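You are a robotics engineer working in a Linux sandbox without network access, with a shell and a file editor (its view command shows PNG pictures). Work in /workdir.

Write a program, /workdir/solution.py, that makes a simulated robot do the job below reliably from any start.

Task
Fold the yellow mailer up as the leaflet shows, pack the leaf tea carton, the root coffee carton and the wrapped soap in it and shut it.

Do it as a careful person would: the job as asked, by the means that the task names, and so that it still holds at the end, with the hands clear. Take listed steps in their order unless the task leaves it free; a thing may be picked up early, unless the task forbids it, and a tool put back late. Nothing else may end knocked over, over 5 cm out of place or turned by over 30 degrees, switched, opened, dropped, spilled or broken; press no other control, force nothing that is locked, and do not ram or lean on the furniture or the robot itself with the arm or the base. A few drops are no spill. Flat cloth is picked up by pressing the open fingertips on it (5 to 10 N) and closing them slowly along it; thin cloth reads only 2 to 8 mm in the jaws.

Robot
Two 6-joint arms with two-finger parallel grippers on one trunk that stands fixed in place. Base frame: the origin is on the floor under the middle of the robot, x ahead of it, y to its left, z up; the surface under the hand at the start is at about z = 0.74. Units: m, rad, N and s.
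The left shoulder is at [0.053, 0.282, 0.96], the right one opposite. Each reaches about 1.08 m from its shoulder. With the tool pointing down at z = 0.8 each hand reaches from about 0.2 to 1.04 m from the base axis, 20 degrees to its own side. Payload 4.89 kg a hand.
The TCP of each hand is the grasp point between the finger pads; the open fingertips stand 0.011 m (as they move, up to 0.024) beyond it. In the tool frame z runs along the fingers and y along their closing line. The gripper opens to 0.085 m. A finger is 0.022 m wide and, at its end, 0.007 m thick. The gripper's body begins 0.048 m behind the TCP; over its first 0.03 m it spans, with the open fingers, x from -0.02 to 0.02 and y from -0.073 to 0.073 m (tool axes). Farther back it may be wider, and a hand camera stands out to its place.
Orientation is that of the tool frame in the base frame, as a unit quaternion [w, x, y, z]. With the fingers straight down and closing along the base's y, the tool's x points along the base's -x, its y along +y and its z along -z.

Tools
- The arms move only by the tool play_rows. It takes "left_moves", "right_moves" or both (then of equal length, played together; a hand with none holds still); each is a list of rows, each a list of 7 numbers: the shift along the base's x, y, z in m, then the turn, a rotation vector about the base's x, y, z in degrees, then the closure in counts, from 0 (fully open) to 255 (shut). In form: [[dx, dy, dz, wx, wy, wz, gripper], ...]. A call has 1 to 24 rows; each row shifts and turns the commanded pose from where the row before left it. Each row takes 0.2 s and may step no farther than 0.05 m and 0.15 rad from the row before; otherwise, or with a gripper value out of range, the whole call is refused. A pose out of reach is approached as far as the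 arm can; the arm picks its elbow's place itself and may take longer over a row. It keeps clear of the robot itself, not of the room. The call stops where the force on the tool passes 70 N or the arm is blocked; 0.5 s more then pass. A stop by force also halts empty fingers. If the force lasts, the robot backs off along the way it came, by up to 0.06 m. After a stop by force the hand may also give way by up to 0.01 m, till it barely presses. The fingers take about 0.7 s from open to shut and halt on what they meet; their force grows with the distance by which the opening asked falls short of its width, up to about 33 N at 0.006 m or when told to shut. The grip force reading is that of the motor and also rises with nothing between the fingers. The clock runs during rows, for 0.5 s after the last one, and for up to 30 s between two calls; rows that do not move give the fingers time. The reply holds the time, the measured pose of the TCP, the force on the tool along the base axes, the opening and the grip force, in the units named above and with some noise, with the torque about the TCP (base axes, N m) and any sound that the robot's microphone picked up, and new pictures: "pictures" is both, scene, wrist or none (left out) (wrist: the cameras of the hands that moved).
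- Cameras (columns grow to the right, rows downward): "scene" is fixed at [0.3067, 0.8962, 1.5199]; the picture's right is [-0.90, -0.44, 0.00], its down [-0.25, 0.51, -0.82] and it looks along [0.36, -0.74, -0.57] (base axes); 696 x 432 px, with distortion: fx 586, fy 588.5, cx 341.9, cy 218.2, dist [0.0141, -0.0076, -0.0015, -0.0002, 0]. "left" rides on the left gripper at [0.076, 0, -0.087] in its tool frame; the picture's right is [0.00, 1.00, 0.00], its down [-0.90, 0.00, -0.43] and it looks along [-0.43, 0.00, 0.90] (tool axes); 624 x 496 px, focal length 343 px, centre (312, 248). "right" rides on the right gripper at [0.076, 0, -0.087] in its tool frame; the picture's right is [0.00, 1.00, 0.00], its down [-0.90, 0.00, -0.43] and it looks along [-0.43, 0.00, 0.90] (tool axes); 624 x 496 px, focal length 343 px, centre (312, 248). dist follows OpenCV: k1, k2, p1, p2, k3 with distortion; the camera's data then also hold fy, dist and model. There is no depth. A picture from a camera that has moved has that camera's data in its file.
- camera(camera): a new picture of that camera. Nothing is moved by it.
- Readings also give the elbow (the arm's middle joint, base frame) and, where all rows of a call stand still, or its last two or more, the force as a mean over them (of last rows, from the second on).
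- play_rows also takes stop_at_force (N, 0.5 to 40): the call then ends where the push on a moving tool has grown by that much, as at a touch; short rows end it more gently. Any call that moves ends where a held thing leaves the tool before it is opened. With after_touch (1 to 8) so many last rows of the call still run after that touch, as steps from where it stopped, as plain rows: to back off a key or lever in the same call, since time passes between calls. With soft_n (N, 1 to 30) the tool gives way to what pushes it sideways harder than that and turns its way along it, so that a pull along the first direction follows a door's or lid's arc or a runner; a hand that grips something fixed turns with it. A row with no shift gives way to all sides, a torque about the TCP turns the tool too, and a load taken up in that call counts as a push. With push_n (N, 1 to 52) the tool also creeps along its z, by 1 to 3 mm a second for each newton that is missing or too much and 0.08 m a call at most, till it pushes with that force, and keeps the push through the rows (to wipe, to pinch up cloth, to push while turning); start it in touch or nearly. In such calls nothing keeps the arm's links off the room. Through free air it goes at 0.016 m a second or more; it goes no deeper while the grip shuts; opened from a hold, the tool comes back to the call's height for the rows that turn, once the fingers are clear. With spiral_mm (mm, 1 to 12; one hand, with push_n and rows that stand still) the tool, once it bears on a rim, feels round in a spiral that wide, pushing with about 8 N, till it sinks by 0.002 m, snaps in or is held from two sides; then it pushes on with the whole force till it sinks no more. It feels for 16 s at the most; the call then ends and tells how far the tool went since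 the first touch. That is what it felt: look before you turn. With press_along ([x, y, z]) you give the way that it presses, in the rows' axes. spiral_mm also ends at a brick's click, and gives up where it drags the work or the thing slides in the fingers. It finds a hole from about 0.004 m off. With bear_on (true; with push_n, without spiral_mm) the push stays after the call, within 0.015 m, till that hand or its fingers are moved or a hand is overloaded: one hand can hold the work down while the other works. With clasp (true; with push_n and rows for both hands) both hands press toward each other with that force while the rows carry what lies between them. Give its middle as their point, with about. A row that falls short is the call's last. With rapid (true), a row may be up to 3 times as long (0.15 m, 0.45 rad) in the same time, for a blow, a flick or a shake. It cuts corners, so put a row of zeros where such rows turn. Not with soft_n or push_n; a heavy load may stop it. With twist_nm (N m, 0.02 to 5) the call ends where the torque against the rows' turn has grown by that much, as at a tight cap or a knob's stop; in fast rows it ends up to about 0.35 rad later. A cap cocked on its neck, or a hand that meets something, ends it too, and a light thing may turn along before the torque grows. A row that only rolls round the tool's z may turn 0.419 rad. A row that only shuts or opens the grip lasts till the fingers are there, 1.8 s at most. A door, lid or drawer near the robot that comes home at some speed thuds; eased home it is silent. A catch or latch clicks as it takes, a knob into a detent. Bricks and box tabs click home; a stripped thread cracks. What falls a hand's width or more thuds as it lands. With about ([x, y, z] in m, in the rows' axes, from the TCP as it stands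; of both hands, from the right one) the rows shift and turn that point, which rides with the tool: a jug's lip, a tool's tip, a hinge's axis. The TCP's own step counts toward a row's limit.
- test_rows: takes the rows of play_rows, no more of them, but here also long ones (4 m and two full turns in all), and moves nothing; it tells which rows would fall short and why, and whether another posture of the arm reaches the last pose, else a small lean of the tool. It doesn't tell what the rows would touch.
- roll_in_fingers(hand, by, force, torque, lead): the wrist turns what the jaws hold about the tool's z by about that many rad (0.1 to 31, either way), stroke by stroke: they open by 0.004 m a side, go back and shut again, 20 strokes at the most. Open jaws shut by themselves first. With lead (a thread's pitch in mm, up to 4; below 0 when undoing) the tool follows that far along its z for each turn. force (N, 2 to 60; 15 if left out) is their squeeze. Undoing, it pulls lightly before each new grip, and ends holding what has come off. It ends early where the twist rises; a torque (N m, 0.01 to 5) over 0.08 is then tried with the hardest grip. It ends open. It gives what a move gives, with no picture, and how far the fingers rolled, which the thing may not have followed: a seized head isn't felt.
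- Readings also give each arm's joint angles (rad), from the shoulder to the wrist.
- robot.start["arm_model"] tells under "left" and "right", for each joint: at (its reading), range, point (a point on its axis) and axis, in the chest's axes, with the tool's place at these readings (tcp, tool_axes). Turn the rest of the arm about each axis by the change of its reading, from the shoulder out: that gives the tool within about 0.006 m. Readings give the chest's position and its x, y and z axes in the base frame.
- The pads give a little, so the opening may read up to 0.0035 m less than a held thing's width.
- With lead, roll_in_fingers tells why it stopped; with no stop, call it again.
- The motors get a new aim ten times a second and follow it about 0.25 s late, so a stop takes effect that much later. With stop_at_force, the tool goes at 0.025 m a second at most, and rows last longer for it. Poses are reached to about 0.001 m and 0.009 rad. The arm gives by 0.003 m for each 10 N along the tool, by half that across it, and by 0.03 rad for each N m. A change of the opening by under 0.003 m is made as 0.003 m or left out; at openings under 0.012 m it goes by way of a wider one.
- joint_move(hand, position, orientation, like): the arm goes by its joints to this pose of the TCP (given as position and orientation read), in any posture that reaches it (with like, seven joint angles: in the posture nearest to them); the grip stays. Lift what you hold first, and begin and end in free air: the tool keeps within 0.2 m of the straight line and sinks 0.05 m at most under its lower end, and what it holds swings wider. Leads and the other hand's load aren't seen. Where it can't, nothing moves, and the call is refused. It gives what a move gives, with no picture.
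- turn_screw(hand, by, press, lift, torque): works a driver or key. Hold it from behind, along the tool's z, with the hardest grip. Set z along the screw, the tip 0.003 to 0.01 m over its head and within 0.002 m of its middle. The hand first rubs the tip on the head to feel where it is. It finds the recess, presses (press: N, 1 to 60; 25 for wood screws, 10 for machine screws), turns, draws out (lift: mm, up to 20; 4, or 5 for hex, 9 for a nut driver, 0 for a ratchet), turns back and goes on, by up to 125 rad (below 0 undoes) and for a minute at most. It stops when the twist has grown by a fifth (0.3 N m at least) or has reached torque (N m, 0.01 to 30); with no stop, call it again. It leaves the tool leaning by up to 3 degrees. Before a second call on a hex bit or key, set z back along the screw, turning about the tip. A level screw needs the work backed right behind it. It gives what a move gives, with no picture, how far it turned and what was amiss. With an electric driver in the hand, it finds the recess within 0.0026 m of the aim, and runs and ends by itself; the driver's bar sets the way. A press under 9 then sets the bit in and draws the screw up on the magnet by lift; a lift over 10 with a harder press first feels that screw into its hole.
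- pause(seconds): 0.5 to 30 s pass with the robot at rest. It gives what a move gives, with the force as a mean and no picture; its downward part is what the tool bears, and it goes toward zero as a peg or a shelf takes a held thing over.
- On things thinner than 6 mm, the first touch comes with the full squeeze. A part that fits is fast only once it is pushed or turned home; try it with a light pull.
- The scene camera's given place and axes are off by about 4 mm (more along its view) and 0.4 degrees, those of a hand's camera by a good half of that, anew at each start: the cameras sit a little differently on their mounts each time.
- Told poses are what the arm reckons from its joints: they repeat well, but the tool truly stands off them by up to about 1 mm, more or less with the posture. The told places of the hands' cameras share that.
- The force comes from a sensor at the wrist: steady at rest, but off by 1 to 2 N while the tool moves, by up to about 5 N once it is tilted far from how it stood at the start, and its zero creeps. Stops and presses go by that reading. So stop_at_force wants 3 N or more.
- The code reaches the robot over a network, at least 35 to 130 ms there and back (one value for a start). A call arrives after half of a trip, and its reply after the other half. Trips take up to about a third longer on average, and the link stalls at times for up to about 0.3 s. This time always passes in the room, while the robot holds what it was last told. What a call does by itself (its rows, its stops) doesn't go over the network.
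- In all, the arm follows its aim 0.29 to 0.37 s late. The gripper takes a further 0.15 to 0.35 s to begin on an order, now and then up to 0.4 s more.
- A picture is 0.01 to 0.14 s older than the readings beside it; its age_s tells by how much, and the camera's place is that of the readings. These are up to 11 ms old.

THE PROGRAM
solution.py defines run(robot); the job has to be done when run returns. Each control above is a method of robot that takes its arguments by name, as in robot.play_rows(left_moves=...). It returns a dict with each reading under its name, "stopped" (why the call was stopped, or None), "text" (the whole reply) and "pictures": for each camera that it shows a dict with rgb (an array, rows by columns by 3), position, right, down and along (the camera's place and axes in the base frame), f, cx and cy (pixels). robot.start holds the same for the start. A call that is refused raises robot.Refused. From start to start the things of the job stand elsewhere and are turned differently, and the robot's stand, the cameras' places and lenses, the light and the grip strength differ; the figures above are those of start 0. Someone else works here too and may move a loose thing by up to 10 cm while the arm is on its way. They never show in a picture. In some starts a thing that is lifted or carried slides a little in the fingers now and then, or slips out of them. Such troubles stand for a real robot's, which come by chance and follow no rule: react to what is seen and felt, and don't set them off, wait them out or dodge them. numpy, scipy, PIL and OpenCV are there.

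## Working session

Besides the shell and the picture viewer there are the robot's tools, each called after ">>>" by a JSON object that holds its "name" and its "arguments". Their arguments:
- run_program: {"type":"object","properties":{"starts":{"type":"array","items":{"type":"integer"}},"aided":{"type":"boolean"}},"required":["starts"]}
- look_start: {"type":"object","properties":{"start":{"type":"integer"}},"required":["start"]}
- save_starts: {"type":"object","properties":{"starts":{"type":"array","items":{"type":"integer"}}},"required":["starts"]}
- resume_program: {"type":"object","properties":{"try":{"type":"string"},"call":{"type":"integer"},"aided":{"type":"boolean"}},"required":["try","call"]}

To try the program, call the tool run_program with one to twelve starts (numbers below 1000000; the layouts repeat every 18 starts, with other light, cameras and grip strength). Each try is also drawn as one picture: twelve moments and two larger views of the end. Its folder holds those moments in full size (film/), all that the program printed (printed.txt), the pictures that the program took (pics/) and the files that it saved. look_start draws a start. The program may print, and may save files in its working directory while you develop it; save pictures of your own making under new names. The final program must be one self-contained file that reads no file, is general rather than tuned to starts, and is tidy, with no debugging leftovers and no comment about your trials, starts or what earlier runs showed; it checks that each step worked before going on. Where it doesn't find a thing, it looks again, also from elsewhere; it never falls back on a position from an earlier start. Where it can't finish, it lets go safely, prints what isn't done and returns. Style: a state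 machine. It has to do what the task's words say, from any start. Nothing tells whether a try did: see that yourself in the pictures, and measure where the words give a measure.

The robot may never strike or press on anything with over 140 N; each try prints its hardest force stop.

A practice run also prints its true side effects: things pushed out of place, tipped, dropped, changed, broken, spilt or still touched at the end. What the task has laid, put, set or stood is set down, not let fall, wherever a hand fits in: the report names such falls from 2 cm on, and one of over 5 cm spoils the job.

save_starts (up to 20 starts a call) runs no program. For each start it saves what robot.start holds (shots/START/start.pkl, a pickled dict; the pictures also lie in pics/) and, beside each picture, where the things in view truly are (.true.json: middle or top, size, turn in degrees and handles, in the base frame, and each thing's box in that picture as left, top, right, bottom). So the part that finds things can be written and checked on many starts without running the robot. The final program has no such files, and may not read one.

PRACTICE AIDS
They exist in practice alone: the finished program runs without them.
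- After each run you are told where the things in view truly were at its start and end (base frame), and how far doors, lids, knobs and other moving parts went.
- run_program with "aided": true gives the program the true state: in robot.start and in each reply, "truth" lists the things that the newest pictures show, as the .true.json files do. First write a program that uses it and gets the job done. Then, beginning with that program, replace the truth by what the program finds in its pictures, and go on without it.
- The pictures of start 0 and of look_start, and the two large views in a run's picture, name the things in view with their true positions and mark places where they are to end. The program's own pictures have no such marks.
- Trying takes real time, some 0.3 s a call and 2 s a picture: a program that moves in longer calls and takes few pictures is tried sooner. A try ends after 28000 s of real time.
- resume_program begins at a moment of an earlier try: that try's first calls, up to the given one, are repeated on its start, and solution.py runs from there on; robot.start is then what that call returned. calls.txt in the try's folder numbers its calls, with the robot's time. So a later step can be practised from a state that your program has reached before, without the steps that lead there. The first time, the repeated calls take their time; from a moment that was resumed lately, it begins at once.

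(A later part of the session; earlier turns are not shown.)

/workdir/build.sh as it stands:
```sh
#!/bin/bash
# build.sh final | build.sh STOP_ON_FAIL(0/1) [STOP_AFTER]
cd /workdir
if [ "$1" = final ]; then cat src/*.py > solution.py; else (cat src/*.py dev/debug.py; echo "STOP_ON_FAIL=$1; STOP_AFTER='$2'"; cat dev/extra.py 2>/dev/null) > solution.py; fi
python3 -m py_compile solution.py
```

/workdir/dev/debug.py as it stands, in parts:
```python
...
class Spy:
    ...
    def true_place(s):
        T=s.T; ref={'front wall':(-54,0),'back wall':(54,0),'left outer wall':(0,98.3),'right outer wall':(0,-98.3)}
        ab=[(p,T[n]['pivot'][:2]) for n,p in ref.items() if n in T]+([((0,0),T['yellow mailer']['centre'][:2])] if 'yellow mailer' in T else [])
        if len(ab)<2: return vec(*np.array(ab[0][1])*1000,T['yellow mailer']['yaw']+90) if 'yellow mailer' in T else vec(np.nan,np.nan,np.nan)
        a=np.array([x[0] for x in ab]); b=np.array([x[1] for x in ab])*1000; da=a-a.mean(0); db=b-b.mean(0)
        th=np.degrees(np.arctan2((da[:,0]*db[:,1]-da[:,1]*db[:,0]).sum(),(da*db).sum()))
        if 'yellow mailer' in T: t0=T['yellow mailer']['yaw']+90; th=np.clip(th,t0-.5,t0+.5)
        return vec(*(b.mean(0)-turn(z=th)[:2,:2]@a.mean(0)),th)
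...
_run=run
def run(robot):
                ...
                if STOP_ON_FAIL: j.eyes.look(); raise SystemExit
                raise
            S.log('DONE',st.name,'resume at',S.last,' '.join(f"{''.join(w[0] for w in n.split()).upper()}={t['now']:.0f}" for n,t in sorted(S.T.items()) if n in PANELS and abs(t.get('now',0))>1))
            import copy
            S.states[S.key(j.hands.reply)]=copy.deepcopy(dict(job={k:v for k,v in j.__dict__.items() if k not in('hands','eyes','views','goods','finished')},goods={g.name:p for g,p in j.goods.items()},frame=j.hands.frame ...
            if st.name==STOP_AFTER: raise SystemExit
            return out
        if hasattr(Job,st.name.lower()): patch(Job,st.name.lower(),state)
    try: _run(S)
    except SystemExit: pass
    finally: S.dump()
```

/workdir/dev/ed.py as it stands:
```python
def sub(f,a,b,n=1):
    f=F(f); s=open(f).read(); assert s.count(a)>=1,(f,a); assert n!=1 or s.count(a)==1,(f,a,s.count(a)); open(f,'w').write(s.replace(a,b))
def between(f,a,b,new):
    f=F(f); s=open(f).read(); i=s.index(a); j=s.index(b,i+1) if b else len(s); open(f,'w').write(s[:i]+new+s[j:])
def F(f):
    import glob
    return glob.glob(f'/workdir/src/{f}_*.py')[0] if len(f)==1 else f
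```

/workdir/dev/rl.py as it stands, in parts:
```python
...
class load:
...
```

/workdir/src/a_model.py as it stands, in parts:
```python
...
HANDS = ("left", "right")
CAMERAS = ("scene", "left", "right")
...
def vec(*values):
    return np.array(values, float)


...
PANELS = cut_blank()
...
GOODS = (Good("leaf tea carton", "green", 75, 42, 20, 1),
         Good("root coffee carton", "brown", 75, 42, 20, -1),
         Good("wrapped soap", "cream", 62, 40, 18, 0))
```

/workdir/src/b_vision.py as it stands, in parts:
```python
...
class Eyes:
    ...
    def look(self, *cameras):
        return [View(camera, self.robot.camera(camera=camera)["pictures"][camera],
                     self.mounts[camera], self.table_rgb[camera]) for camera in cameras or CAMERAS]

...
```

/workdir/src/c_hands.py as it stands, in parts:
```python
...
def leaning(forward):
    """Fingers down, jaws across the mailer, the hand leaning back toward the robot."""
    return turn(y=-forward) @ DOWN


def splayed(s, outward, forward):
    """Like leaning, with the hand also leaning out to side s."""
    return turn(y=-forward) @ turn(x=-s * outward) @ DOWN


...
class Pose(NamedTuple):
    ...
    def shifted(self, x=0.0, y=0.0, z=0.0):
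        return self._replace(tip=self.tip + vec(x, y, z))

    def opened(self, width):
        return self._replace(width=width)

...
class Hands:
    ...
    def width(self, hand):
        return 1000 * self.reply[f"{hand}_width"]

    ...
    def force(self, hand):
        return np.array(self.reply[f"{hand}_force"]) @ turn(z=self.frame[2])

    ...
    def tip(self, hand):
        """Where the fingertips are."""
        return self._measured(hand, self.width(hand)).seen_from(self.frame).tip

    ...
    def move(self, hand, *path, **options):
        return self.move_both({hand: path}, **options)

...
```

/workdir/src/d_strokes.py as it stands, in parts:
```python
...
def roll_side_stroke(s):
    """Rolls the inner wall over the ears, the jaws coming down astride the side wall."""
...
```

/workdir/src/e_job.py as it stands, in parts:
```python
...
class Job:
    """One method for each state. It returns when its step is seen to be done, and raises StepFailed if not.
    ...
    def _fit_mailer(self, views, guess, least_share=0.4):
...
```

```bash
cd /workdir && grep -h "mv _side_wall:1123" runs/035_start{19,21,22,23,29,30}/log.txt | sed 's/.* w/w/' | tr '\n' ';'; python3 - <<'E'
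exec(open('dev/ed.py').read())
sub('dev/debug.py',"    try: _run(S)\n","""    def experiment():
        j=Job(S); st=robot.start
        for f in sorted(glob.glob('/workdir/runs/*/calls.txt')):   # find the try that this moment belongs to
            d=f[:-9]
            try:
                D=pickle.load(open(d+'data.pkl','rb')); J=list(pickle.load(open(d+'jobstate.pkl','rb')).items())
            except Exception: continue
            sc=[m for m in D['meta'] if m['camera']=='scene']
            if not hasattr(S,'cam'): S.cam=j.eyes.look('scene')[0].picture['position']
            J=[v for k,v in J if k[0]<=st['clock']+1]
            if sc and J and np.allclose(sc[0]['position'],S.cam,atol=1e-4): got=J[-1]
        j.__dict__.update(got['job']); j.goods={g:got['goods'][g.name] for g in GOODS}; j.eyes.mounts,j.eyes.table_rgb=got['eyes']
        j.eyes.look(); j.hands.frame=S.true_place(); j.folds.update({n:t['now'] for n,t in S.T.items() if n in PANELS and abs(t['now'])>2}); j._fit_mailer(j.eyes.look(),j.place,0.2)
        def angles(tag,*names,cams=CAMERAS):
            j.eyes.look(*cams); H=j.hands
            print(tag,*[f"{''.join(w[0] for w in n.split()).upper()}={S.T[n]['now']:.0f}" for n in names if n in S.T],'|',*[f'{h[0].upper()}{H.tip(h)} F{H.force(h).round()} w{H.width(h):.1f}'.replace('  ',' ') for h in HANDS],file=S.out,flush=True)
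        S.out=open('out.txt','w'); EXPERIMENT(j,S,angles)
    try: experiment() if 'EXPERIMENT' in g else _run(S)
""")
E
cat > dev/extra.py <<'E'
def EXPERIMENT(j,S,angles):
    hands=j.hands; hand='right'; s=-1
    N=[f'right {n}' for n in('outer wall','wall top','inner wall','front ear','back ear')]+['front wall','back wall']
    A=lambda t:angles(t,*N)
    R=roll_side_stroke(s); A('start')
    for a,b in ((0,4),(4,8),(8,12),(12,15),(15,18),(18,20)):
        hands.move(hand,*R[a:b]); A(f'roll{b}')
    pinch = Pose(vec(0, s * 95.2, 9), leaning(8), 0)
    hands.move(hand, *[pinch.shifted(y=-s * 7.2).opened(26)] * 2, *[pinch] * 3, step=2); A('pinch')
    hands.move(hand,pinch.shifted(z=5),step=2); A('up5')
    hands.move(hand,pinch.shifted(z=5)._replace(axes=splayed(s,8,8)),swing=2); A('lean8')
    hands.move(hand,pinch.shifted(z=5),swing=2); A('lean0')
    hands.move(hand,pinch.shifted(z=5)._replace(axes=splayed(s,-5,8)),swing=2); A('lean-5')
E
./build.sh 1
```

```text
w15.5 g14.0;w21.6 g18.9;w3.2 g15.5;w3.2 g15.7;w11.2 g28.3;w48.3 g12.1;w49.6 g10.7;w9.1 g31.4;w9.1 g32.4;w9.3 g18.1;w9.3 g41.9;w9.5 g22.2;w9.5 g16.8;w9.6 g20.1;w9.6 g16.5;
```

>>> {"name": "resume_program", "arguments": {"try": "runs/035_start21", "call": 199, "aided": true}}

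```text
start 21: the program crashed; ended at 318 s after 0 calls; force stops 0; side effects: gift box is still touched; gift box right inner is still touched; picture: runs/036_start21/film.png
truly, at the start (base frame, m): yellow mailer middle [0.772, -0.034, 0.741], turned -88.0 degrees; leaf tea carton middle [0.78, 0.273, 0.75], turned -63.0 degrees; yellow mailer inside top [0.776, -0.034, 0.743], turned -88.0 degrees; root coffee carton middle [0.719, -0.35, 0.75], turned 158.0 degrees; wrapped soap middle [0.848, -0.388, 0.749], turned -139.0 degrees; yellow mailer left inner wall middle [0.767, 0.162, 0.741], turned to 0.0 degrees (shut 90.0, open 0.0); yellow mailer left wall top middle [0.768, 0.129, 0.741], turned to 0.0 degrees (shut 90.0, open 0.0); yellow mailer left front ear middle [0.686, 0.082, 0.741], turned to -0.0 degrees (shut 90.0, open 0.0); yellow mailer left outer wall middle [0.769, 0.095, 0.741], turned to -0.0 degrees (shut 90.0, open 0.0); crank knob middle [0.722, -0.525, 0.754], turned -90.0 degrees; yellow mailer left back ear middle [0.852, 0.087, 0.741], turned to 0.0 degrees (shut 90.0, open 0.0); mill drawer middle [0.703, -0.605, 0.758], turned -90.0 degrees; yellow mailer front wall middle [0.688, -0.037, 0.741], turned to 0.0 degrees (shut 90.0, open 0.0); knurled nut middle [0.812, -0.525, 0.748], turned -90.0 degrees; yellow mailer right inner wall middle [0.778, -0.23, 0.741], turned to 0.0 degrees (shut 90.0, open 0.0); yellow mailer right front ear middle [0.693, -0.155, 0.741], turned to -0.0 degrees (shut 90.0, open 0.0)
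truly, at the end (base frame, m): yellow mailer middle [0.622, -0.032, 0.741], turned -91.0 degrees; leaf tea carton middle [0.78, 0.273, 0.75], turned -63.0 degrees; yellow mailer inside top [0.626, -0.032, 0.743], turned -91.0 degrees; root coffee carton middle [0.719, -0.35, 0.75], turned 158.0 degrees; wrapped soap middle [0.848, -0.388, 0.749], turned -139.0 degrees; yellow mailer right inner wall middle [0.621, -0.131, 0.839], turned to 4.3 degrees (shut 90.0, open 0.0); yellow mailer right wall top middle [0.621, -0.134, 0.806], turned to 5.1 degrees (shut 90.0, open 0.0); yellow mailer left front ear middle [0.591, 0.061, 0.772], turned to 97.1 degrees (shut 90.0, open 0.0); yellow mailer front wall middle [0.566, -0.031, 0.772], turned to 86.3 degrees (shut 90.0, open 0.0); yellow mailer back wall middle [0.686, -0.032, 0.771], turned to 71.1 degrees (shut 90.0, open 0.0); yellow mailer left back ear middle [0.665, 0.065, 0.777], turned to 85.5 degrees (shut 90.0, open 0.0); yellow mailer right outer wall middle [0.621, -0.132, 0.772], turned to 85.9 degrees (shut 90.0, open 0.0); yellow mailer right front ear middle [0.589, -0.126, 0.772], turned to 89.7 degrees (shut 90.0, open 0.0); yellow mailer right back ear middle [0.662, -0.128, 0.777], turned to 87.9 degrees (shut 90.0, open 0.0); yellow mailer right lid wing middle [0.703, -0.14, 0.852], turned to 22.2 degrees (shut 90.0, open 0.0); yellow mailer left outer wall middle [0.624, 0.097, 0.741], turned to 0.0 degrees (shut 90.0, open 0.0)
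truly, parts that move: yellow mailer left inner wall turns from 90 (shut) to 0 (open) degrees: 0 at the start, 0 to 0.1 on the way, 0.1 at the end; yellow mailer left wall top turns from 90 (shut) to 0 (open) degrees: 0 at the start, -0.1 to 0.1 on the way, 0.1 at the end; yellow mailer left front ear turns from 90 (shut) to 0 (open) degrees: -0 at the start, -41.2 to 169.7 on the way, 97.1 at the end; yellow mailer left outer wall turns from 90 (shut) to 0 (open) degrees: -0 at the start, -0 to 0.1 on the way, 0 at the end; yellow mailer left back ear turns from 90 (shut) to 0 (open) degrees: 0 at the start, -17 to 150.1 on the way, 85.5 at the end; yellow mailer front wall turns from 90 (shut) to 0 (open) degrees: 0 at the start, -2.9 to 150.3 on the way, 86.3 at the end; yellow mailer right inner wall turns from 90 (shut) to 0 (open) degrees: 0 at the start, 0 to 4.3 on the way, 4.3 at the end; yellow mailer right front ear turns from 90 (shut) to 0 (open) degrees: -0 at the start, -41.2 to 157.1 on the way, 89.7 at the end
restored []
Traceback (most recent call last):
  File "solution.py", line 1329, in run
    try: experiment() if 'EXPERIMENT' in g else _run(S)
         ~~~~~~~~~~^^
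  File "solution.py", line 1322, in experiment
    if sc and J and np.allclose(sc[0]['position'],S.cam,atol=1e-4): got=J[-1]
                    ~~~~~~~~~~~^^^^^^^^^^^^^^^^^^^^^^^^^^^^^^^^^^^
TypeError: unsupported operand type(s) for -: 'float' and 'function'
```

>>> {"name": "resume_program", "arguments": {"try": "runs/035_start19", "call": 257, "aided": true}}

```text
start 19: the program crashed; ended at 402 s after 0 calls; force stops 0; side effects: gift box is still touched; gift box right inner is still touched; picture: runs/037_start19/film.png
truly, at the start (base frame, m): yellow mailer middle [0.756, 0.014, 0.741], turned -112.0 degrees; leaf tea carton middle [0.734, 0.343, 0.75], turned -10.0 degrees; yellow mailer inside top [0.76, 0.013, 0.743], turned -112.0 degrees; root coffee carton middle [0.711, -0.279, 0.75], turned 135.0 degrees; wrapped soap middle [0.805, -0.323, 0.749], turned 159.0 degrees; yellow mailer left front ear middle [0.725, 0.156, 0.741], turned to -0.0 degrees (shut 90.0, open 0.0); yellow mailer front wall middle [0.678, 0.046, 0.741], turned to 0.0 degrees (shut 90.0, open 0.0); yellow mailer left outer wall middle [0.805, 0.134, 0.741], turned to -0.0 degrees (shut 90.0, open 0.0); yellow mailer left wall top middle [0.818, 0.165, 0.741], turned to 0.0 degrees (shut 90.0, open 0.0); yellow mailer left inner wall middle [0.831, 0.196, 0.741], turned to 0.0 degrees (shut 90.0, open 0.0); crank knob middle [0.772, -0.475, 0.754], turned -90.0 degrees; yellow mailer right front ear middle [0.634, -0.064, 0.741], turned to -0.0 degrees (shut 90.0, open 0.0); mill drawer middle [0.753, -0.555, 0.758], turned -90.0 degrees; yellow mailer left back ear middle [0.878, 0.092, 0.741], turned to 0.0 degrees (shut 90.0, open 0.0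); yellow mailer back wall middle [0.834, -0.018, 0.741], turned to -0.0 degrees (shut 90.0, open 0.0); knurled nut middle [0.862, -0.475, 0.748], turned -90.0 degrees
truly, at the end (base frame, m): yellow mailer middle [0.673, 0.016, 0.741], turned -90.0 degrees; leaf tea carton middle [0.734, 0.343, 0.75], turned -10.0 degrees; yellow mailer inside top [0.677, 0.016, 0.743], turned -90.0 degrees; wrapped soap middle [0.805, -0.323, 0.749], turned 159.0 degrees; yellow mailer right inner wall middle [0.673, -0.079, 0.839], turned to 4.4 degrees (shut 90.0, open 0.0); yellow mailer right wall top middle [0.673, -0.084, 0.806], turned to 5.1 degrees (shut 90.0, open 0.0); yellow mailer left inner wall middle [0.673, 0.108, 0.773], turned to 95.6 degrees (shut 90.0, open 0.0); yellow mailer left outer wall middle [0.673, 0.115, 0.772], turned to 89.6 degrees (shut 90.0, open 0.0); yellow mailer left back ear middle [0.705, 0.111, 0.771], turned to 89.5 degrees (shut 90.0, open 0.0); yellow mailer left front ear middle [0.642, 0.111, 0.771], turned to 89.5 degrees (shut 90.0, open 0.0); yellow mailer right lid wing middle [0.729, -0.093, 0.855], turned to 1.4 degrees (shut 90.0, open 0.0); yellow mailer back wall middle [0.728, 0.016, 0.772], turned to 88.0 degrees (shut 90.0, open 0.0); yellow mailer left wall top middle [0.673, 0.111, 0.803], turned to 83.7 degrees (shut 90.0, open 0.0); yellow mailer front wall middle [0.618, 0.016, 0.772], turned to 88.0 degrees (shut 90.0, open 0.0); yellow mailer right outer wall middle [0.673, -0.083, 0.772], turned to 88.4 degrees (shut 90.0, open 0.0); yellow mailer right front ear middle [0.642, -0.077, 0.771], turned to 93.1 degrees (shut 90.0, open 0.0)
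truly, parts that move: yellow mailer left front ear turns from 90 (shut) to 0 (open) degrees: -0 at the start, -49.1 to 157.9 on the way, 89.5 at the end; yellow mailer front wall turns from 90 (shut) to 0 (open) degrees: 0 at the start, -2.9 to 152.4 on the way, 88 at the end; yellow mailer left outer wall turns from 90 (shut) to 0 (open) degrees: -0 at the start, -0 to 90.2 on the way, 89.6 at the end; yellow mailer left wall top turns from 90 (shut) to 0 (open) degrees: 0 at the start, -0.1 to 98.6 on the way, 83.7 at the end; yellow mailer left inner wall turns from 90 (shut) to 0 (open) degrees: 0 at the start, 0 to 99.9 on the way, 95.6 at the end; yellow mailer right front ear turns from 90 (shut) to 0 (open) degrees: -0 at the start, -49.1 to 163.6 on the way, 93.1 at the end; yellow mailer left back ear turns from 90 (shut) to 0 (open) degrees: 0 at the start, -45.4 to 153.4 on the way, 89.5 at the end; yellow mailer back wall turns from 90 (shut) to 0 (open) degrees: -0 at the start, -0.3 to 151.3 on the way, 88 at the end
restored []
Traceback (most recent call last):
  File "solution.py", line 1329, in run
    try: experiment() if 'EXPERIMENT' in g else _run(S)
         ~~~~~~~~~~^^
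  File "solution.py", line 1322, in experiment
    if sc and J and np.allclose(sc[0]['position'],S.cam,atol=1e-4): got=J[-1]
                    ~~~~~~~~~~~^^^^^^^^^^^^^^^^^^^^^^^^^^^^^^^^^^^
TypeError: unsupported operand type(s) for -: 'float' and 'function'
```

```bash
cd /workdir; cat runs/036*/out.txt runs/037*/out.txt | sed 's/L\[[^]]*\] //; s/\. / /g'; ls runs/036*/pics | grep png | tr '\n' ' '
```

```text
cat: 'runs/036*/out.txt': No such file or directory
cat: 'runs/037*/out.txt': No such file or directory
ls: cannot access 'runs/036*/pics': No such file or directory
```

```bash
cd /workdir && sed -i "s/if not hasattr(S,'cam'):/if 'cam' not in S.__dict__:/" dev/debug.py && ./build.sh 1
```

```text
(no output)
```

>>> {"name": "resume_program", "arguments": {"try": "runs/035_start19", "call": 257, "aided": true}}

```text
start 19: the program ran to its end; ended at 424 s after 54 calls; force stops 0; side effects: gift box is still touched; gift box right side is still touched; gift box right inner is still touched; picture: runs/038_start19/film.png
truly, at the start (base frame, m): yellow mailer middle [0.756, 0.014, 0.741], turned -112.0 degrees; leaf tea carton middle [0.734, 0.343, 0.75], turned -10.0 degrees; yellow mailer inside top [0.76, 0.013, 0.743], turned -112.0 degrees; root coffee carton middle [0.711, -0.279, 0.75], turned 135.0 degrees; wrapped soap middle [0.805, -0.323, 0.749], turned 159.0 degrees; yellow mailer left front ear middle [0.725, 0.156, 0.741], turned to -0.0 degrees (shut 90.0, open 0.0); yellow mailer front wall middle [0.678, 0.046, 0.741], turned to 0.0 degrees (shut 90.0, open 0.0); yellow mailer left outer wall middle [0.805, 0.134, 0.741], turned to -0.0 degrees (shut 90.0, open 0.0); yellow mailer left wall top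 middle [0.818, 0.165, 0.741], turned to 0.0 degrees (shut 90.0, open 0.0); yellow mailer left inner wall middle [0.831, 0.196, 0.741], turned to 0.0 degrees (shut 90.0, open 0.0); crank knob middle [0.772, -0.475, 0.754], turned -90.0 degrees; yellow mailer right front ear middle [0.634, -0.064, 0.741], turned to -0.0 degrees (shut 90.0, open 0.0); mill drawer middle [0.753, -0.555, 0.758], turned -90.0 degrees; yellow mailer left back ear middle [0.878, 0.092, 0.741], turned to 0.0 degrees (shut 90.0, open 0.0); yellow mailer back wall middle [0.834, -0.018, 0.741], turned to -0.0 degrees (shut 90.0, open 0.0); knurled nut middle [0.862, -0.475, 0.748], turned -90.0 degrees
truly, at the end (base frame, m): yellow mailer middle [0.673, 0.016, 0.742], turned -90.0 degrees; leaf tea carton middle [0.734, 0.343, 0.75], turned -10.0 degrees; yellow mailer inside top [0.677, 0.016, 0.743], turned -90.0 degrees; wrapped soap middle [0.805, -0.323, 0.749], turned 159.0 degrees; yellow mailer right inner wall middle [0.673, -0.076, 0.773], turned to 99.2 degrees (shut 90.0, open 0.0); yellow mailer right outer wall middle [0.673, -0.082, 0.772], turned to 90.4 degrees (shut 90.0, open 0.0); yellow mailer right front ear middle [0.642, -0.079, 0.771], turned to 90.0 degrees (shut 90.0, open 0.0); yellow mailer right wall top middle [0.673, -0.078, 0.803], turned to 81.2 degrees (shut 90.0, open 0.0); yellow mailer right back ear middle [0.704, -0.079, 0.771], turned to 90.0 degrees (shut 90.0, open 0.0); yellow mailer left inner wall middle [0.674, 0.107, 0.773], turned to 95.6 degrees (shut 90.0, open 0.0); yellow mailer left outer wall middle [0.674, 0.115, 0.772], turned to 89.6 degrees (shut 90.0, open 0.0); yellow mailer back wall middle [0.728, 0.016, 0.772], turned to 89.0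 degrees (shut 90.0, open 0.0); yellow mailer left wall top middle [0.674, 0.111, 0.803], turned to 83.7 degrees (shut 90.0, open 0.0); yellow mailer front wall middle [0.619, 0.016, 0.772], turned to 89.0 degrees (shut 90.0, open 0.0); yellow mailer lid middle [0.729, 0.016, 0.855], turned to 0.9 degrees (shut 90.0, open 0.0); yellow mailer left lid wing middle [0.725, 0.125, 0.855], turned to 9.3 degrees (shut 90.0, open 0.0)
truly, parts that move: yellow mailer left front ear turns from 90 (shut) to 0 (open) degrees: -0 at the start, -0 to 89.5 on the way, 89.5 at the end; yellow mailer front wall turns from 90 (shut) to 0 (open) degrees: 0 at the start, 0 to 89 on the way, 89 at the end; yellow mailer left outer wall turns from 90 (shut) to 0 (open) degrees: -0 at the start, -0 to 89.6 on the way, 89.6 at the end; yellow mailer left wall top turns from 90 (shut) to 0 (open) degrees: 0 at the start, 0 to 83.7 on the way, 83.7 at the end; yellow mailer left inner wall turns from 90 (shut) to 0 (open) degrees: 0 at the start, 0 to 95.6 on the way, 95.6 at the end; yellow mailer right front ear turns from 90 (shut) to 0 (open) degrees: -0 at the start, -0 to 93.1 on the way, 90 at the end; yellow mailer left back ear turns from 90 (shut) to 0 (open) degrees: 0 at the start, 0 to 0 on the way, 0 at the end; yellow mailer back wall turns from 90 (shut) to 0 (open) degrees: -0 at the start, -0 to 89 on the way, 89 at the end
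restored []
```

```bash
cd /workdir && cat runs/038*/out.txt | sed 's/L\[[^]]*\] //; s/\. / /g'; ls runs/038*/pics | grep png | tr '\n' ' '; c(){ cut -c1-170 | sed 's/  */ /g; s/ g[0-9.]*//g'; }; grep -E "mv back_wall" runs/035_start25/log.txt | head -11 | tail -8| c; awk '/DONE PACK/,/FAILED WINGS/' runs/035_start23/log.txt | grep -E "mv _(press|fold_wing)" | tail -7 | c;  awk '/DONE PACK/,/FOLD/' runs/035_start22/log.txt | grep -E "mv _(press|fold_wing)" | tail -6 | c
```

```text
start ROW=88 RWT=5 RIW=4 RFE=93 RBE=89 FW=88 BW=88 | F[-4 2 23.] w0.0 R[  0.5 -125.5  87.7] F[-0 -0 0.] w59.0
roll4 ROW=90 RWT=28 RIW=13 RFE=93 RBE=90 FW=88 BW=88 | F[-4 2 23.] w0.0 R[ -0.3 -101.6  84.4] F[-1 -2 1.] w59.8
roll8 ROW=90 RWT=72 RIW=12 RFE=93 RBE=90 FW=88 BW=88 | F[-3 2 23.] w0.0 R[ -0.2 -86.9 64.4] F[-0 -2 2.] w59.8
roll12 ROW=90 RWT=99 RIW=23 RFE=93 RBE=90 FW=88 BW=88 | F[-4 2 23.] w0.0 R[ -0.2 -78.5 39.6] F[-1 -0 2.] w47.9
roll15 ROW=90 RWT=99 RIW=38 RFE=92 FW=88 BW=88 | F[-4 2 23.] w0.0 R[ 0.1 -79.7 27.7] F[-0 2 1.] w44.3
roll18 ROW=90 RWT=99 RIW=53 RFE=91 FW=88 BW=88 | F[-3 2 23.] w0.0 R[ 0.2 -84.3 17.9] F[0 1 2.] w35.3
roll20 ROW=90 RWT=99 RIW=60 RFE=91 FW=88 BW=88 | F[-3 2 22.] w0.0 R[ 0.3 -87  14.4] F[1 4 4.] w29.5
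pinch ROW=90 RWT=74 RIW=106 RFE=90 RBE=90 FW=88 BW=88 | F[-3 1 23.] w0.0 R[ 0.4 -95.8 13 ] F[-1 -0 10.] w9.4
up5 ROW=90 RWT=74 RIW=106 RFE=90 RBE=90 FW=88 BW=88 | F[-4 1 23.] w0.0 R[ 0.5 -95.8 13 ] F[ 2 1 -2.] w9.4
lean8 ROW=90 RWT=72 RIW=108 RFE=90 RBE=90 FW=88 BW=88 | F[-1 2 23.] w0.0 R[ 0.1 -94  13.2] F[ 2 5 -2.] w13.7
lean0 ROW=90 RWT=81 RIW=99 RFE=90 RBE=90 FW=89 BW=89 | F[-1 1 23.] w0.0 R[ 0.1 -95.8 13 ] F[-0 -0 -1.] w9.7
lean-5 ROW=90 RWT=81 RIW=99 RFE=90 RBE=90 FW=89 BW=89 | F[-1 2 23.] w0.0 R[ 0.2 -96.4 12.7] F[-1 -8 -1.] w11.2
295_scene.png 296_scene.png 297_left.png 298_right.png 299_scene.png 300_left.png 301_right.png 302_scene.png 303_left.png 304_right.png 306_scene.png 307_left.png 308_right.png 310_scene.png 311_left.png 312_right.png 314_scene.png 315_left.png 316_right.png 318_scene.png 319_left.png 320_right.png 322_scene.png 323_left.png 324_right.png 326_scene.png 327_left.png 328_right.png 330_scene.png 331_left.png 332_right.png 334_scene.png 335_left.png 336_right.png 338_scene.png 339_left.png 340_right.png 342_scene.png 343_left.png 344_right.png 346_scene.png 347_left.png 348_right.png 111s #82 mv back_wall:1051 L[-100.3 0. 0.8] F[-1.7 -1.2 3.8] w85.1
112s #83 mv back_wall:1052 R[ 170.2 -103.6 35. ] F[-1.4 -1. 3.7] w0.0
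114s #84 mv back_wall:1053 L[-100. -0. 40.5] F[-1.7 -1. 1.1] w85.1
123s #89 mv back_wall:1059 R[ -24.3 -103.5 93.7] F[ 0.1 -2.1 4.8] w0.0
127s #90 mv back_wall:1060 R[ 28.1 -64. 42.5] F[-0.1 0.4 2. ] w0.0
128s #91 mv back_wall:1061 R[ 10.5 -64.2 23. ] F[-0.1 1.2 1.9] w0.0
133s #92 mv back_wall:1062 L[-18.8 -0.2 12.4] F[ 0.1 -0.3 25.1] w85.7 R[ 10.4 -64.2 23. ] F[-0.1 0.9 1.8] w0.0
137s #93 mv back_wall:1063 R[ -16.9 -103.3 98.6] F[-1.3 -0.1 3.8] w0.0
538s #350 mv _press:768 L[-11.6 90.5 72.3] F[-2.1 1. 18. ] w60.5
539s #351 mv _press:768 L[-11.4 90.4 72.1] F[-3.4 1.1 23.9] w60.8
542s #355 mv _fold_wing:1151 R[ 100.9 -132. 118.9] F[0.1 0. 0.8] w41.8
544s #356 mv _fold_wing:1152 R[ 54.1 -118.1 118.8] F[ 1.1 -0.3 1.4] w41.8 !!stopped in row 7 (left hand): the held thing left the tool; the commanded pose is now the
549s #357 mv _fold_wing:1152 L[-13.7 97.3 71.8] F[-1.2 -0.5 26.9] w60.8 R[ 48.5 -60.4 118.2] F[ 0.3 -0.2 0.6] w14.3
552s #358 mv _fold_wing:1153 L[-13.7 97.3 71.8] F[-1.2 -0.3 27.2] w60.8 R[ 48.6 -60.5 118.1] F[ 0.4 -0.4 0.6] w14.3
557s #359 mv _fold_wing:1154 R[ 44.2 -178.3 118.8] F[-0. 0.5 1.8] w40.9
524s #342 mv _press:768 L[-14.1 90.9 74.6] F[-5.8 1.7 22.7] w60.8
528s #346 mv _fold_wing:1151 R[ 104.3 -131.2 119.1] F[ 1.2 -0.4 -0.3] w41.4
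534s #347 mv _fold_wing:1152 R[ 51.3 -61.6 119.2] F[ 1. -2. -0.6] w14.4
535s #348 mv _fold_wing:1152 R[ 51.4 -61.6 119.2] F[ 1.1 -2.1 -0.8] w14.4
538s #349 mv _fold_wing:1153 L[-15.4 93.4 74.7] F[-2.7 2.2 21.8] w60.4 R[ 51.3 -61.5 119. ] F[ 1.3 -1.8 -0.8] w14.4
543s #350 mv _fold_wing:1154 R[ 46.4 -178.5 118.7] F[ 2.3 0. -0.2] w40.7
```

```bash
cd /workdir && wc -l src/*.py dev/*.py && cat build.sh
```

```text
   152 src/a_model.py
   223 src/b_vision.py
   154 src/c_hands.py
   121 src/d_strokes.py
   580 src/e_job.py
    27 dev/base0.py
   108 dev/base1.py
   101 dev/debug.py
     7 dev/ed.py
    13 dev/extra.py
    60 dev/fake.py
    41 dev/kin.py
    30 dev/layouts.py
    16 dev/load.py
    16 dev/mont.py
    62 dev/ops1.py
   178 dev/ops2.py
   178 dev/ops2_full.py
     9 dev/reach.py
    22 dev/rect.py
    20 dev/rl.py
    21 dev/x.py
  2139 total
#!/bin/bash
# build.sh final | build.sh STOP_ON_FAIL(0/1) [STOP_AFTER]
cd /workdir
if [ "$1" = final ]; then cat src/*.py > solution.py; else (cat src/*.py dev/debug.py; echo "STOP_ON_FAIL=$1; STOP_AFTER='$2'"; cat dev/extra.py 2>/dev/null) > solution.py; fi
python3 -m py_compile solution.py
```

```bash
cd /workdir && cat src/a_model.py
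```

```text
"""Fold the yellow mailer, pack tea, coffee and soap in it and shut it.

Lengths are in mm and angles in degrees. The table frame is the base frame raised to the table top.
The mailer's frame lies under the middle of its base, with x toward the lid and y to the left.
"""
import re
from contextlib import suppress
from enum import Enum
from functools import cached_property
from typing import NamedTuple

import cv2
import numpy as np
from scipy import ndimage
from scipy.spatial.transform import Rotation

TABLE_TOP = np.array([0.0, 0.0, 740.0])
HANDS = ("left", "right")
CAMERAS = ("scene", "left", "right")
SIDE = {"left": 1, "right": -1}
OTHER = {"left": "right", "right": "left"}


class StepFailed(Exception):
    """A step did not have the effect that it should have."""


# ---------------------------------------------------------------- geometry

def vec(*values):
    return np.array(values, float)


def sin(angle):
    return np.sin(np.radians(angle))


def cos(angle):
    return np.cos(np.radians(angle))


def wrap(angle, period=360):
    return (angle + period / 2) % period - period / 2


def turn(x=0.0, y=0.0, z=0.0):
    """Rotation matrix of a rotation vector."""
    return cv2.Rodrigues(np.radians(vec(x, y, z)))[0]


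def placed(points, place):
    """Points of a thing's own frame in the table frame; place is its (x, y, yaw)."""
    return points @ turn(z=place[2]).T + vec(place[0], place[1], 0)


def seen_from(points, place):
    """Points of the table frame in the frame of a thing at place."""
    return (points - vec(place[0], place[1], 0)) @ turn(z=place[2])


def outline(corners, spacing=5.0):
    """Evenly spaced points round a polygon."""
    corners = np.array(corners, float)
    return np.vstack([np.linspace(a, b, int(np.linalg.norm(b - a) / spacing) + 1, endpoint=False)
                      for a, b in zip(corners, np.roll(corners, -1, axis=0))])


# ---------------------------------------------------------------- the things

CARD = 3.0          # thickness of the card
HALF_DEPTH = 54.0   # base middle to the creases of the front and back wall
HALF_WIDTH = 98.3   # base middle to the creases of the side walls
HEIGHT = 62.5       # table to the lid's crease, once the back wall stands
LID = 104.0         # lid's crease to the flap's crease
LID_HALF = 87.3     # lid's middle to the wings' creases


class Panel(NamedTuple):
    parent: str
    crease: np.ndarray   # a point on the crease, on the flat blank
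    axis: np.ndarray     # positive angles about it fold the panel up
    points: np.ndarray   # outline on the flat blank


def cut_blank():
    """The panels of the blank, parents first."""
    panels = {}

    def add(name, parent, crease, corners):
        points = outline([(x, y, CARD / 2) for x, y in corners])
        panels[name] = Panel(parent, vec(*crease, CARD / 2), np.sign(vec(crease[1], -crease[0], 0)), points)

    def both_halves(corners):
        return corners + [(x, -y) for x, y in reversed(corners)]

    add("base", "", (0, 0), both_halves([(-54, 98.3), (54, 98.3)]))
    add("front wall", "base", (-54, 0), both_halves([(-54, 95), (-115, 95), (-115, 11), (-106, 6)]))
    add("back wall", "base", (54, 0), both_halves([(54, 95), (115, 95)]))
    add("lid", "back wall", (115, 0), both_halves([(115, 87.3), (219, 87.3)]))
    add("flap", "lid", (219, 0), both_halves([(219, 82.5), (255, 82.5), (266.5, 78), (272, 71), (274.5, 62)]))
    for hand, s in SIDE.items():
        def sided(corners, end=1):
            return [(end * x, s * y) for x, y in corners]

        ear = [(57, 95), (57, 145), (97, 145), (111, 120), (112, 95)]
        add(f"{hand} front ear", "front wall", (0, s * 95), sided(ear, -1))
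        add(f"{hand} back ear", "back wall", (0, s * 95), sided(ear))
        add(f"{hand} wing", "lid", (0, s * 87.3),
            sided([(117, 87.3), (122, 104), (133, 118), (148, 131), (162, 139), (195, 139), (213, 87.3)]))
        add(f"{hand} outer wall", "base", (0, s * 98.3), sided([(-55, 98.3), (-55, 159.7), (55, 159.7), (55, 98.3)]))
        add(f"{hand} wall top", f"{hand} outer wall", (0, s * 159.7),
            sided([(-51, 159.7), (-51, 165.8), (51, 165.8), (51, 159.7)]))
        add(f"{hand} inner wall", f"{hand} wall top", (0, s * 165.8),
            sided([(-50.5, 165.8), (-48.5, 226), (48.5, 226), (50.5, 165.8)]))
    return panels


PANELS = cut_blank()


def mailer_faces(place, folds):
    """Outlines of all panels in the table frame; folds maps panel names to crease angles."""
    frames = {"": (turn(z=place[2]), vec(place[0], place[1], 0))}
    faces = []
    for name, panel in PANELS.items():
        axes, origin = frames[panel.parent]
        fold = turn(*panel.axis * folds.get(name, 0))
        axes, origin = frames[name] = axes @ fold, origin + axes @ (panel.crease - fold @ panel.crease)
        faces.append(panel.points @ axes.T + origin)
    return faces


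class Good(NamedTuple):
    name: str
    colour: str
    length: float
    width: float
    height: float
    slot: int   # its place in the mailer: 1 left, -1 right, 0 in the middle

    def faces(self, place, floor):
        """Outlines of its top and its sides."""
        top = vec(*[(x * self.length / 2, y * self.width / 2, floor + self.height)
                    for x, y in ((1, 1), (1, -1), (-1, -1), (-1, 1))])
        drop = vec(0, 0, self.height)
        sides = [[a, b, b - drop, a - drop] for a, b in zip(top, np.roll(top, 1, 0))]
        return [placed(outline(corners, 3), place) for corners in [top, *sides]]


GOODS = (Good("leaf tea carton", "green", 75, 42, 20, 1),
         Good("root coffee carton", "brown", 75, 42, 20, -1),
         Good("wrapped soap", "cream", 62, 40, 18, 0))
```

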